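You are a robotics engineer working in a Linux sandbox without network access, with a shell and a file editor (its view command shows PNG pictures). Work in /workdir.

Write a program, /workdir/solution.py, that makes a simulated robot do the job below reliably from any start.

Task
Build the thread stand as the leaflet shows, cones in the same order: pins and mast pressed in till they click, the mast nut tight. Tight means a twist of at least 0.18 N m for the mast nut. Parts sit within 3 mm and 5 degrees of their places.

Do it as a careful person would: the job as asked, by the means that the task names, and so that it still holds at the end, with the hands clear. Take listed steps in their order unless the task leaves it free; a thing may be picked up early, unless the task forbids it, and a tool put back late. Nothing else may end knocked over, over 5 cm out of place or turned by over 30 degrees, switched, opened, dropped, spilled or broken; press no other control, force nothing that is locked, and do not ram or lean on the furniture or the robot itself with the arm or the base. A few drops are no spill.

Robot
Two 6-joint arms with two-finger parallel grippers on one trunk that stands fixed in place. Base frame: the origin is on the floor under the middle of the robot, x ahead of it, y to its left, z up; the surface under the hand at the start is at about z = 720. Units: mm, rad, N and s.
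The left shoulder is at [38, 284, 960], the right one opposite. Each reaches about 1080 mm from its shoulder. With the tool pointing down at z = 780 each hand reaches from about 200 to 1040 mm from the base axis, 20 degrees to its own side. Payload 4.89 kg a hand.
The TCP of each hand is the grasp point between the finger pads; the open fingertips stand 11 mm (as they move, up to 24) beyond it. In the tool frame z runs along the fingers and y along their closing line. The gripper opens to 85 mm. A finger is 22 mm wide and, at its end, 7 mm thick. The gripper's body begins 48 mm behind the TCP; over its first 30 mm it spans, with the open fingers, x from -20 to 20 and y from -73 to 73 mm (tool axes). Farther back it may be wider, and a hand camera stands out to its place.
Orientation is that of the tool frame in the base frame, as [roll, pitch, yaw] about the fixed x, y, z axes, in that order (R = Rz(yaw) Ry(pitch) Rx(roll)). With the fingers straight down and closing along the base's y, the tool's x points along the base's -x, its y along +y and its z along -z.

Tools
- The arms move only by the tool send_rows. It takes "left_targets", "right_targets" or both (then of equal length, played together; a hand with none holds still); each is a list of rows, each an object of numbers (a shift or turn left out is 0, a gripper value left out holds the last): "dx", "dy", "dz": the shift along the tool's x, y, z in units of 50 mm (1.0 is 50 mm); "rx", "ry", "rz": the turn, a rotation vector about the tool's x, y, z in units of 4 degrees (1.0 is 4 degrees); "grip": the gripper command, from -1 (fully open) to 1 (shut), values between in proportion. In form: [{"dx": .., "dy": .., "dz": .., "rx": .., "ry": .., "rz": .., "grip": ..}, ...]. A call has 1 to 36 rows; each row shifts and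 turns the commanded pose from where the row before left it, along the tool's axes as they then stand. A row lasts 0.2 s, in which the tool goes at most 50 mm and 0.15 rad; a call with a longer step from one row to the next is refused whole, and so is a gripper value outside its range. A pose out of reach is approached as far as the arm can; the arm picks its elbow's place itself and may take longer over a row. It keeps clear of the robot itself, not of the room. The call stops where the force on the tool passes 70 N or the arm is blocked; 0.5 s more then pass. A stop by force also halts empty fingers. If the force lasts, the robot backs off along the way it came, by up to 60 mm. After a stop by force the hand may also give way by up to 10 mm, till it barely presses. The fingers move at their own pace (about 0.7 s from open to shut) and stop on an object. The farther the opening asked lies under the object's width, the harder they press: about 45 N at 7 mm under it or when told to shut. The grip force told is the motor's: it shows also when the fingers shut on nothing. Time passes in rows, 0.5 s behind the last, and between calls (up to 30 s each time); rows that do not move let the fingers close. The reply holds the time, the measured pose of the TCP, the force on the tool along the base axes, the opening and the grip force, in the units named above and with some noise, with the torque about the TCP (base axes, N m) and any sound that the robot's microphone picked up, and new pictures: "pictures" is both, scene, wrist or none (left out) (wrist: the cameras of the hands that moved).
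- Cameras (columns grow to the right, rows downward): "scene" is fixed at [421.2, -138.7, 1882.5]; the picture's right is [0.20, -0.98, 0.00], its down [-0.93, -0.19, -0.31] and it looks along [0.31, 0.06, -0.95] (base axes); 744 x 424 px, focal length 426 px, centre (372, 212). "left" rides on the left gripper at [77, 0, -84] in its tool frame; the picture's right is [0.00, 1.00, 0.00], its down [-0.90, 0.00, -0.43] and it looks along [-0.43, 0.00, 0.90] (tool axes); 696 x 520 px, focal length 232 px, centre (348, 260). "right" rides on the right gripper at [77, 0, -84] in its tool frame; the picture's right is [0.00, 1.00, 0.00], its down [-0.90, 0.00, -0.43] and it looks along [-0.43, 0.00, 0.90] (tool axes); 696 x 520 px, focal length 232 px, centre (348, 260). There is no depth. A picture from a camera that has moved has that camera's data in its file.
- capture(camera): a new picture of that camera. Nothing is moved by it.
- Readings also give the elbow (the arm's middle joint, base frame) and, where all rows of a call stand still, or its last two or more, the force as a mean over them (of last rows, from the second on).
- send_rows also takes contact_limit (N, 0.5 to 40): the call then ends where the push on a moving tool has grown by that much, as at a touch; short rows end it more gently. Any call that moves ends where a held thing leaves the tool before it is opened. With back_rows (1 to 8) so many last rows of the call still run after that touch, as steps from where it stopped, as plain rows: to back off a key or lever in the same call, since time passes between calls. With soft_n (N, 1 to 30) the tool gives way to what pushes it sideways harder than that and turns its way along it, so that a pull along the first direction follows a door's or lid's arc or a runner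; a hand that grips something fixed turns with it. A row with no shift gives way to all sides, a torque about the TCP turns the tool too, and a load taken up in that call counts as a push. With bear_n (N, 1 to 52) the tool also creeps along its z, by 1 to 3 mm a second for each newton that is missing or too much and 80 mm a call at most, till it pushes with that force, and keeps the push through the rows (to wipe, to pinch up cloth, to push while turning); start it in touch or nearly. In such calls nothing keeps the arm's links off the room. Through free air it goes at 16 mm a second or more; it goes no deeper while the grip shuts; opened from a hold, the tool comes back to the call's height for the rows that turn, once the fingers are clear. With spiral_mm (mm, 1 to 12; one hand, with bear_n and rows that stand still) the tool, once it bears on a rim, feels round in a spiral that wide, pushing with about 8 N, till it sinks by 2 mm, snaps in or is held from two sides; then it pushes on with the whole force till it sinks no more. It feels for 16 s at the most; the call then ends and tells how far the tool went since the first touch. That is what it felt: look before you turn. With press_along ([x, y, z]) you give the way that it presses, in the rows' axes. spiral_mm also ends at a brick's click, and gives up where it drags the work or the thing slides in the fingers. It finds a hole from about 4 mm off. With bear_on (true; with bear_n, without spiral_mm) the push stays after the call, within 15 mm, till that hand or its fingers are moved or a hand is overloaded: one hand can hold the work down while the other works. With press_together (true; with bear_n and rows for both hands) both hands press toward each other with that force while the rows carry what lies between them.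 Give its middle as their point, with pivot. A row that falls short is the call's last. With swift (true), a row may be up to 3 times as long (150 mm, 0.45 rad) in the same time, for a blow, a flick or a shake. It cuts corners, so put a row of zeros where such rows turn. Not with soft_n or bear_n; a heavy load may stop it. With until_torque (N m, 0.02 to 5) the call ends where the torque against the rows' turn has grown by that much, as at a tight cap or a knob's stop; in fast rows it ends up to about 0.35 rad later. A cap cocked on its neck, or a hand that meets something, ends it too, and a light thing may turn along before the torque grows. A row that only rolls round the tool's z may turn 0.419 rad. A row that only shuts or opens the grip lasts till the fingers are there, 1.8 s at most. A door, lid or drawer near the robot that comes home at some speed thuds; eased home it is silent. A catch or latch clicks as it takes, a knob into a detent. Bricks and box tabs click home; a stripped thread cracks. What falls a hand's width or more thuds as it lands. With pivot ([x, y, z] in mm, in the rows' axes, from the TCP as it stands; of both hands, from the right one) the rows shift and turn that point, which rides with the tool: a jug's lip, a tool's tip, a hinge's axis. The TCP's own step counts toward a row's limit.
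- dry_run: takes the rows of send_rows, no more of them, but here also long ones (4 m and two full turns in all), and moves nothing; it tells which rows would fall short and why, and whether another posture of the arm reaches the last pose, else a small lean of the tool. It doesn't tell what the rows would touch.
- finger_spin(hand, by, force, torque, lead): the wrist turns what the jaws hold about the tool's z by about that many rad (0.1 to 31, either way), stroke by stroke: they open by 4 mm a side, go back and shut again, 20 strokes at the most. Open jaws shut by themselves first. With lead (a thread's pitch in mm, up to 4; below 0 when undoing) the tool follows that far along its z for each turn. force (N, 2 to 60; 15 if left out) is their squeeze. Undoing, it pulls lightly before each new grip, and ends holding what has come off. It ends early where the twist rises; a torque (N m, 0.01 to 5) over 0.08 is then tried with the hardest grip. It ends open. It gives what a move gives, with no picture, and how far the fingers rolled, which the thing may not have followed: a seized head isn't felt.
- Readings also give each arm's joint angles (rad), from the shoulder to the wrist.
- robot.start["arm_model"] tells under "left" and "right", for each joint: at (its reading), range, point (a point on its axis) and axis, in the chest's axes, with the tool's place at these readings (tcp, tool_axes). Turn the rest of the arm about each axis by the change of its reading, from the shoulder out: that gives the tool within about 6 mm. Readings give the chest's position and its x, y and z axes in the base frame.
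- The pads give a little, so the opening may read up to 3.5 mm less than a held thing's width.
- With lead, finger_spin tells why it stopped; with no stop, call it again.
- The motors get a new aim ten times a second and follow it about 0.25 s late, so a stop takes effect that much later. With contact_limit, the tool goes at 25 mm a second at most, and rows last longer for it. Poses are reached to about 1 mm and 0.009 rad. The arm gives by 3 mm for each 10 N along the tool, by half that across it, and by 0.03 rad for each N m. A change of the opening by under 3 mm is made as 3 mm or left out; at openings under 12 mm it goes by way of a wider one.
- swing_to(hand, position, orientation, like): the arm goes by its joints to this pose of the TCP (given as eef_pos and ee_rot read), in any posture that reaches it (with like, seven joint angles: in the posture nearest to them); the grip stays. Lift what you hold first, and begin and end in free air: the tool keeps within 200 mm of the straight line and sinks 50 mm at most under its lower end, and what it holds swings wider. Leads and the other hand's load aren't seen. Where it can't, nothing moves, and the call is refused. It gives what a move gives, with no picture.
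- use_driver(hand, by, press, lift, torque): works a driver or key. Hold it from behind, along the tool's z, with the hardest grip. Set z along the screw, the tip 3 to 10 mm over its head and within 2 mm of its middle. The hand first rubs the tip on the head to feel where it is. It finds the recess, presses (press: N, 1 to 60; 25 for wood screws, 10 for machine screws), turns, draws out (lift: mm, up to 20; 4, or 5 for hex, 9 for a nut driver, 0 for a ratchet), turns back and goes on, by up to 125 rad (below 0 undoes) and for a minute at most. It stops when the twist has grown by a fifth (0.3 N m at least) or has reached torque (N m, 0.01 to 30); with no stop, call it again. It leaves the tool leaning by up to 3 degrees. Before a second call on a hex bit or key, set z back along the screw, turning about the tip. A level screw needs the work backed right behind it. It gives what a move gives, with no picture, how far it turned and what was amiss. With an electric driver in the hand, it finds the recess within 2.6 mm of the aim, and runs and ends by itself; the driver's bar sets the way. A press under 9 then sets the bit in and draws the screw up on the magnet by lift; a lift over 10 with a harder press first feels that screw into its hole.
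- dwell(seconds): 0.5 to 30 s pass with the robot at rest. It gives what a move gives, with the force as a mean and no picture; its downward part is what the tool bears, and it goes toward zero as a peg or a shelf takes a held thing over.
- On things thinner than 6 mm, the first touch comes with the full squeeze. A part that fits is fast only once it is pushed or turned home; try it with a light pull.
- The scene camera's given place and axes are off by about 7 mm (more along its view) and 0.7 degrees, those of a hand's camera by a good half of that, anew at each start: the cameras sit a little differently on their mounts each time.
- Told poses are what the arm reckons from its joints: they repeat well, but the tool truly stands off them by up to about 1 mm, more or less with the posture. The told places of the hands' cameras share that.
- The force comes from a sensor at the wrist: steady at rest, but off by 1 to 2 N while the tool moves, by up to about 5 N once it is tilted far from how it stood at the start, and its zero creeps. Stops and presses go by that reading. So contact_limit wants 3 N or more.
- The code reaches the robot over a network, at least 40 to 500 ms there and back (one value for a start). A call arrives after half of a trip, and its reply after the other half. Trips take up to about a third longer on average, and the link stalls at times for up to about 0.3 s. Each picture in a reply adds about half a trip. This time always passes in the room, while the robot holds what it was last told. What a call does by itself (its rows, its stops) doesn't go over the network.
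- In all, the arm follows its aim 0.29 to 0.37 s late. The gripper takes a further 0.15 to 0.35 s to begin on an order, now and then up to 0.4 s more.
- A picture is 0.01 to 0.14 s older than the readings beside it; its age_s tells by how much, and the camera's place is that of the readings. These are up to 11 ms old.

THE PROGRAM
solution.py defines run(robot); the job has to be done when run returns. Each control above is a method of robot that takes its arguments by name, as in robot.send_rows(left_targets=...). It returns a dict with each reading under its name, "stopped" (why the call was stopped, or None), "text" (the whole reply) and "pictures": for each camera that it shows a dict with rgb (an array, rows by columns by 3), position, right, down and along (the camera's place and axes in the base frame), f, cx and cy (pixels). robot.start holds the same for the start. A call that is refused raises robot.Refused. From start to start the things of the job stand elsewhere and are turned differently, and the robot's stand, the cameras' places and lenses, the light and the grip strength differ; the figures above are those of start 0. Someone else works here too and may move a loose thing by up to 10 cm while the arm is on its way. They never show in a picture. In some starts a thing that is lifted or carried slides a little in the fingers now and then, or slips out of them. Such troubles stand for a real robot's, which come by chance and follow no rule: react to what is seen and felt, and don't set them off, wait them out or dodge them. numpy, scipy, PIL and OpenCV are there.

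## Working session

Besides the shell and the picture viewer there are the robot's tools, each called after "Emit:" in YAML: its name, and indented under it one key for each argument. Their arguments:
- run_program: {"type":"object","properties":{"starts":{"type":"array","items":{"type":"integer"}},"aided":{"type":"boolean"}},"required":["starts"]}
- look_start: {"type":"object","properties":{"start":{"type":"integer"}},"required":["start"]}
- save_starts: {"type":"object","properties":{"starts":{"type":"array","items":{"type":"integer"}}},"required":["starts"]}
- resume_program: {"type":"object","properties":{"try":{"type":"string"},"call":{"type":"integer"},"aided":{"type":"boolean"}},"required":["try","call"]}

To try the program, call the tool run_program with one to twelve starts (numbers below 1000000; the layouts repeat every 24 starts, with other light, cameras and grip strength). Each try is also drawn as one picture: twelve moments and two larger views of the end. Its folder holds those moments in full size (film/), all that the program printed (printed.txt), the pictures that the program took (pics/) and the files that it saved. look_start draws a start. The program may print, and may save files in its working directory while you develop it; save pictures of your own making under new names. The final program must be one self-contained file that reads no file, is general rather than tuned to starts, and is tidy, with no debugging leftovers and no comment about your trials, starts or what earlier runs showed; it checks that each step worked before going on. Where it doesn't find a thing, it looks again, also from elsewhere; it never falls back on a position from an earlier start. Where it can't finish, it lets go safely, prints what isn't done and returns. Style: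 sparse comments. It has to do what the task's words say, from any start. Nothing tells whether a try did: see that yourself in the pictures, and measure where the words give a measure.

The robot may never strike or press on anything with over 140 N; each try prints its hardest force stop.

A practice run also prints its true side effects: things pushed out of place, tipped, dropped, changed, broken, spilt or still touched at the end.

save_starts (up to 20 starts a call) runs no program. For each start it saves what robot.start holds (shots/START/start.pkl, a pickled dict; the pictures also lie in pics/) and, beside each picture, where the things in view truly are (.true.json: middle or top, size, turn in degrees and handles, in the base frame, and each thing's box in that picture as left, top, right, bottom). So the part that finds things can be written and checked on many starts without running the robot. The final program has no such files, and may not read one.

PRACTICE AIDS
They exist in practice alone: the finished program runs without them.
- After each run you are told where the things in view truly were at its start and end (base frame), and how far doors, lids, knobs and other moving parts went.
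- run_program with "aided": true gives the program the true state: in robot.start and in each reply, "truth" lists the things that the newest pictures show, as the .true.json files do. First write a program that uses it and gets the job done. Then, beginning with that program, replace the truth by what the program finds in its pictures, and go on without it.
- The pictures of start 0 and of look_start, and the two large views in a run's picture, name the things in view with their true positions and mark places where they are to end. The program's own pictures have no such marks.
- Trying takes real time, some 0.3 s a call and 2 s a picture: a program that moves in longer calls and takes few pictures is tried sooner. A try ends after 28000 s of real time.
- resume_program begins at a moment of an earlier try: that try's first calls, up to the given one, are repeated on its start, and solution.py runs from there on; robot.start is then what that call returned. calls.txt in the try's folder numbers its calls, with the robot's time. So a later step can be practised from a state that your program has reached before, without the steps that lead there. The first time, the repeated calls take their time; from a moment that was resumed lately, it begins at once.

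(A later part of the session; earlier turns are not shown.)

View /workdir/v/after_surveys.png

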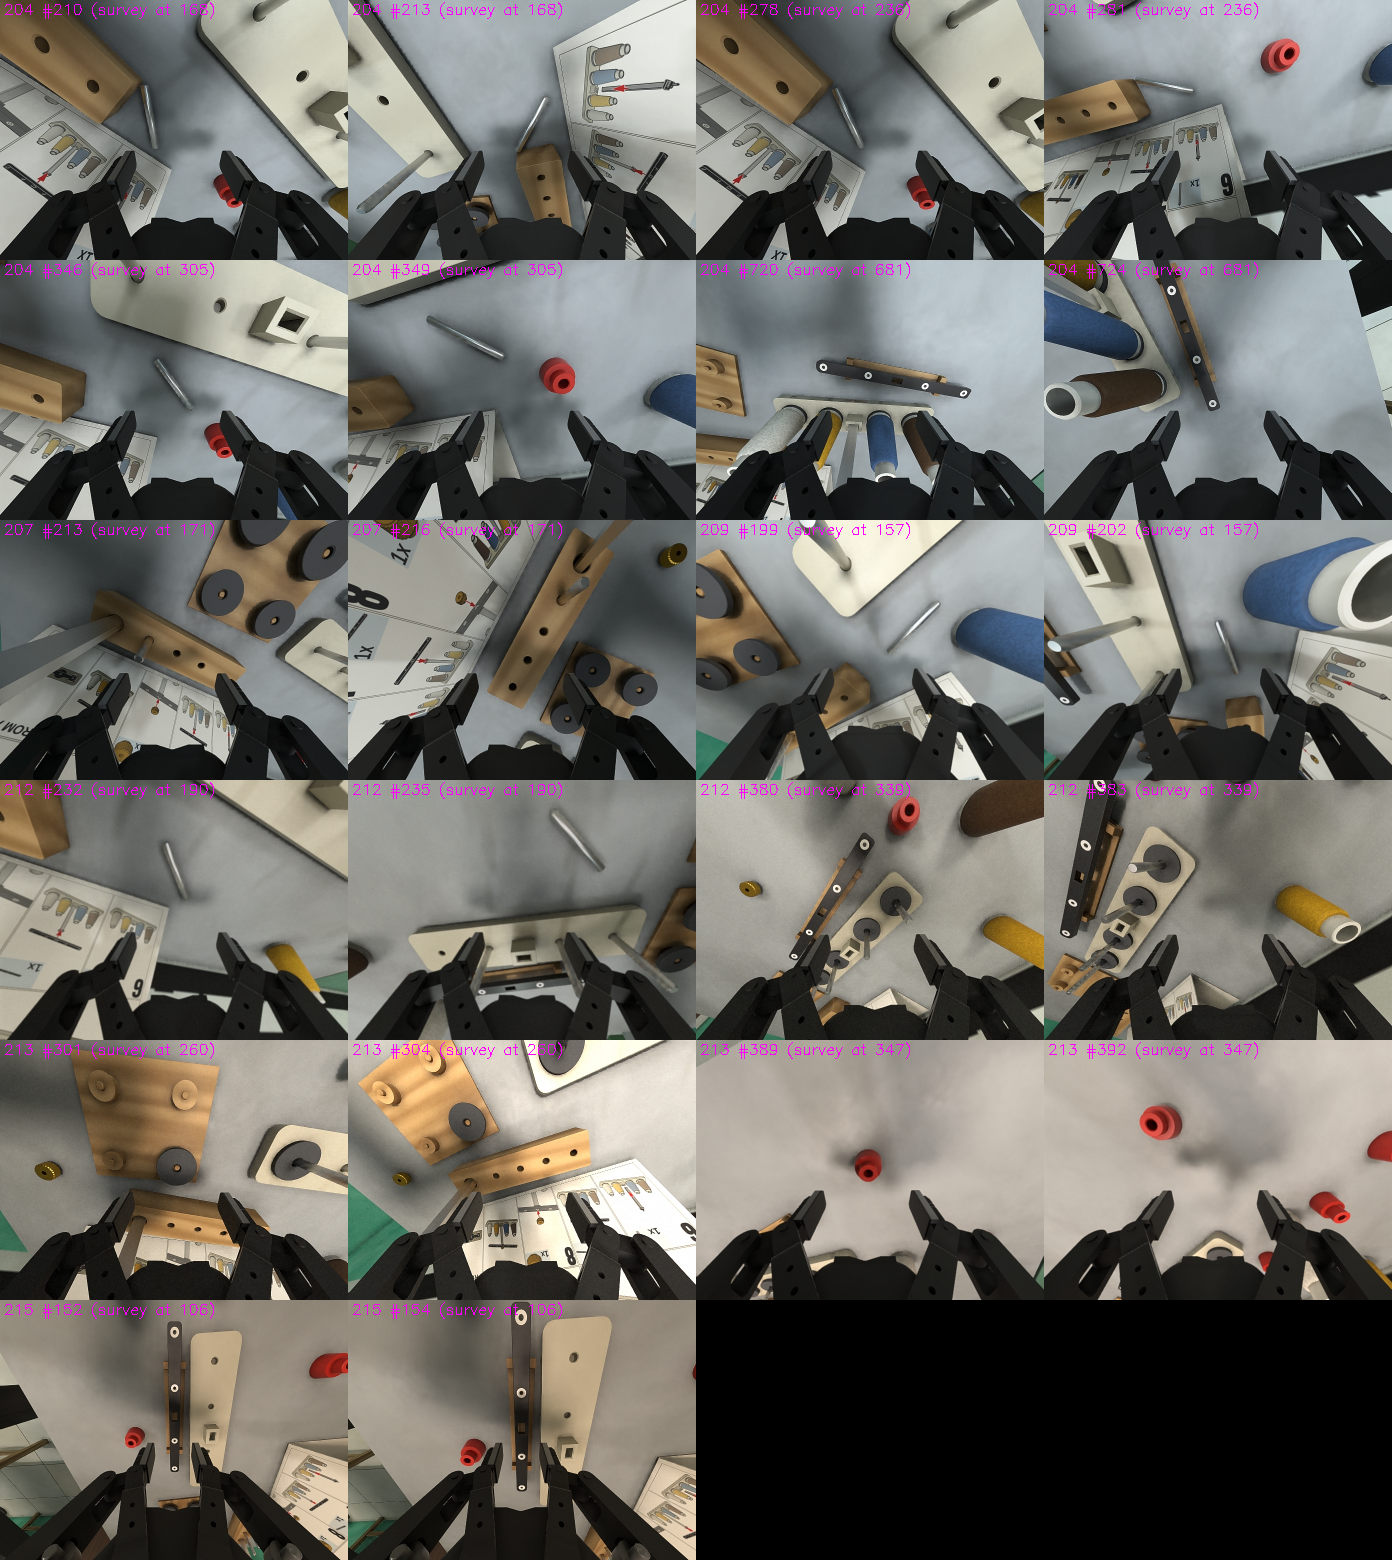

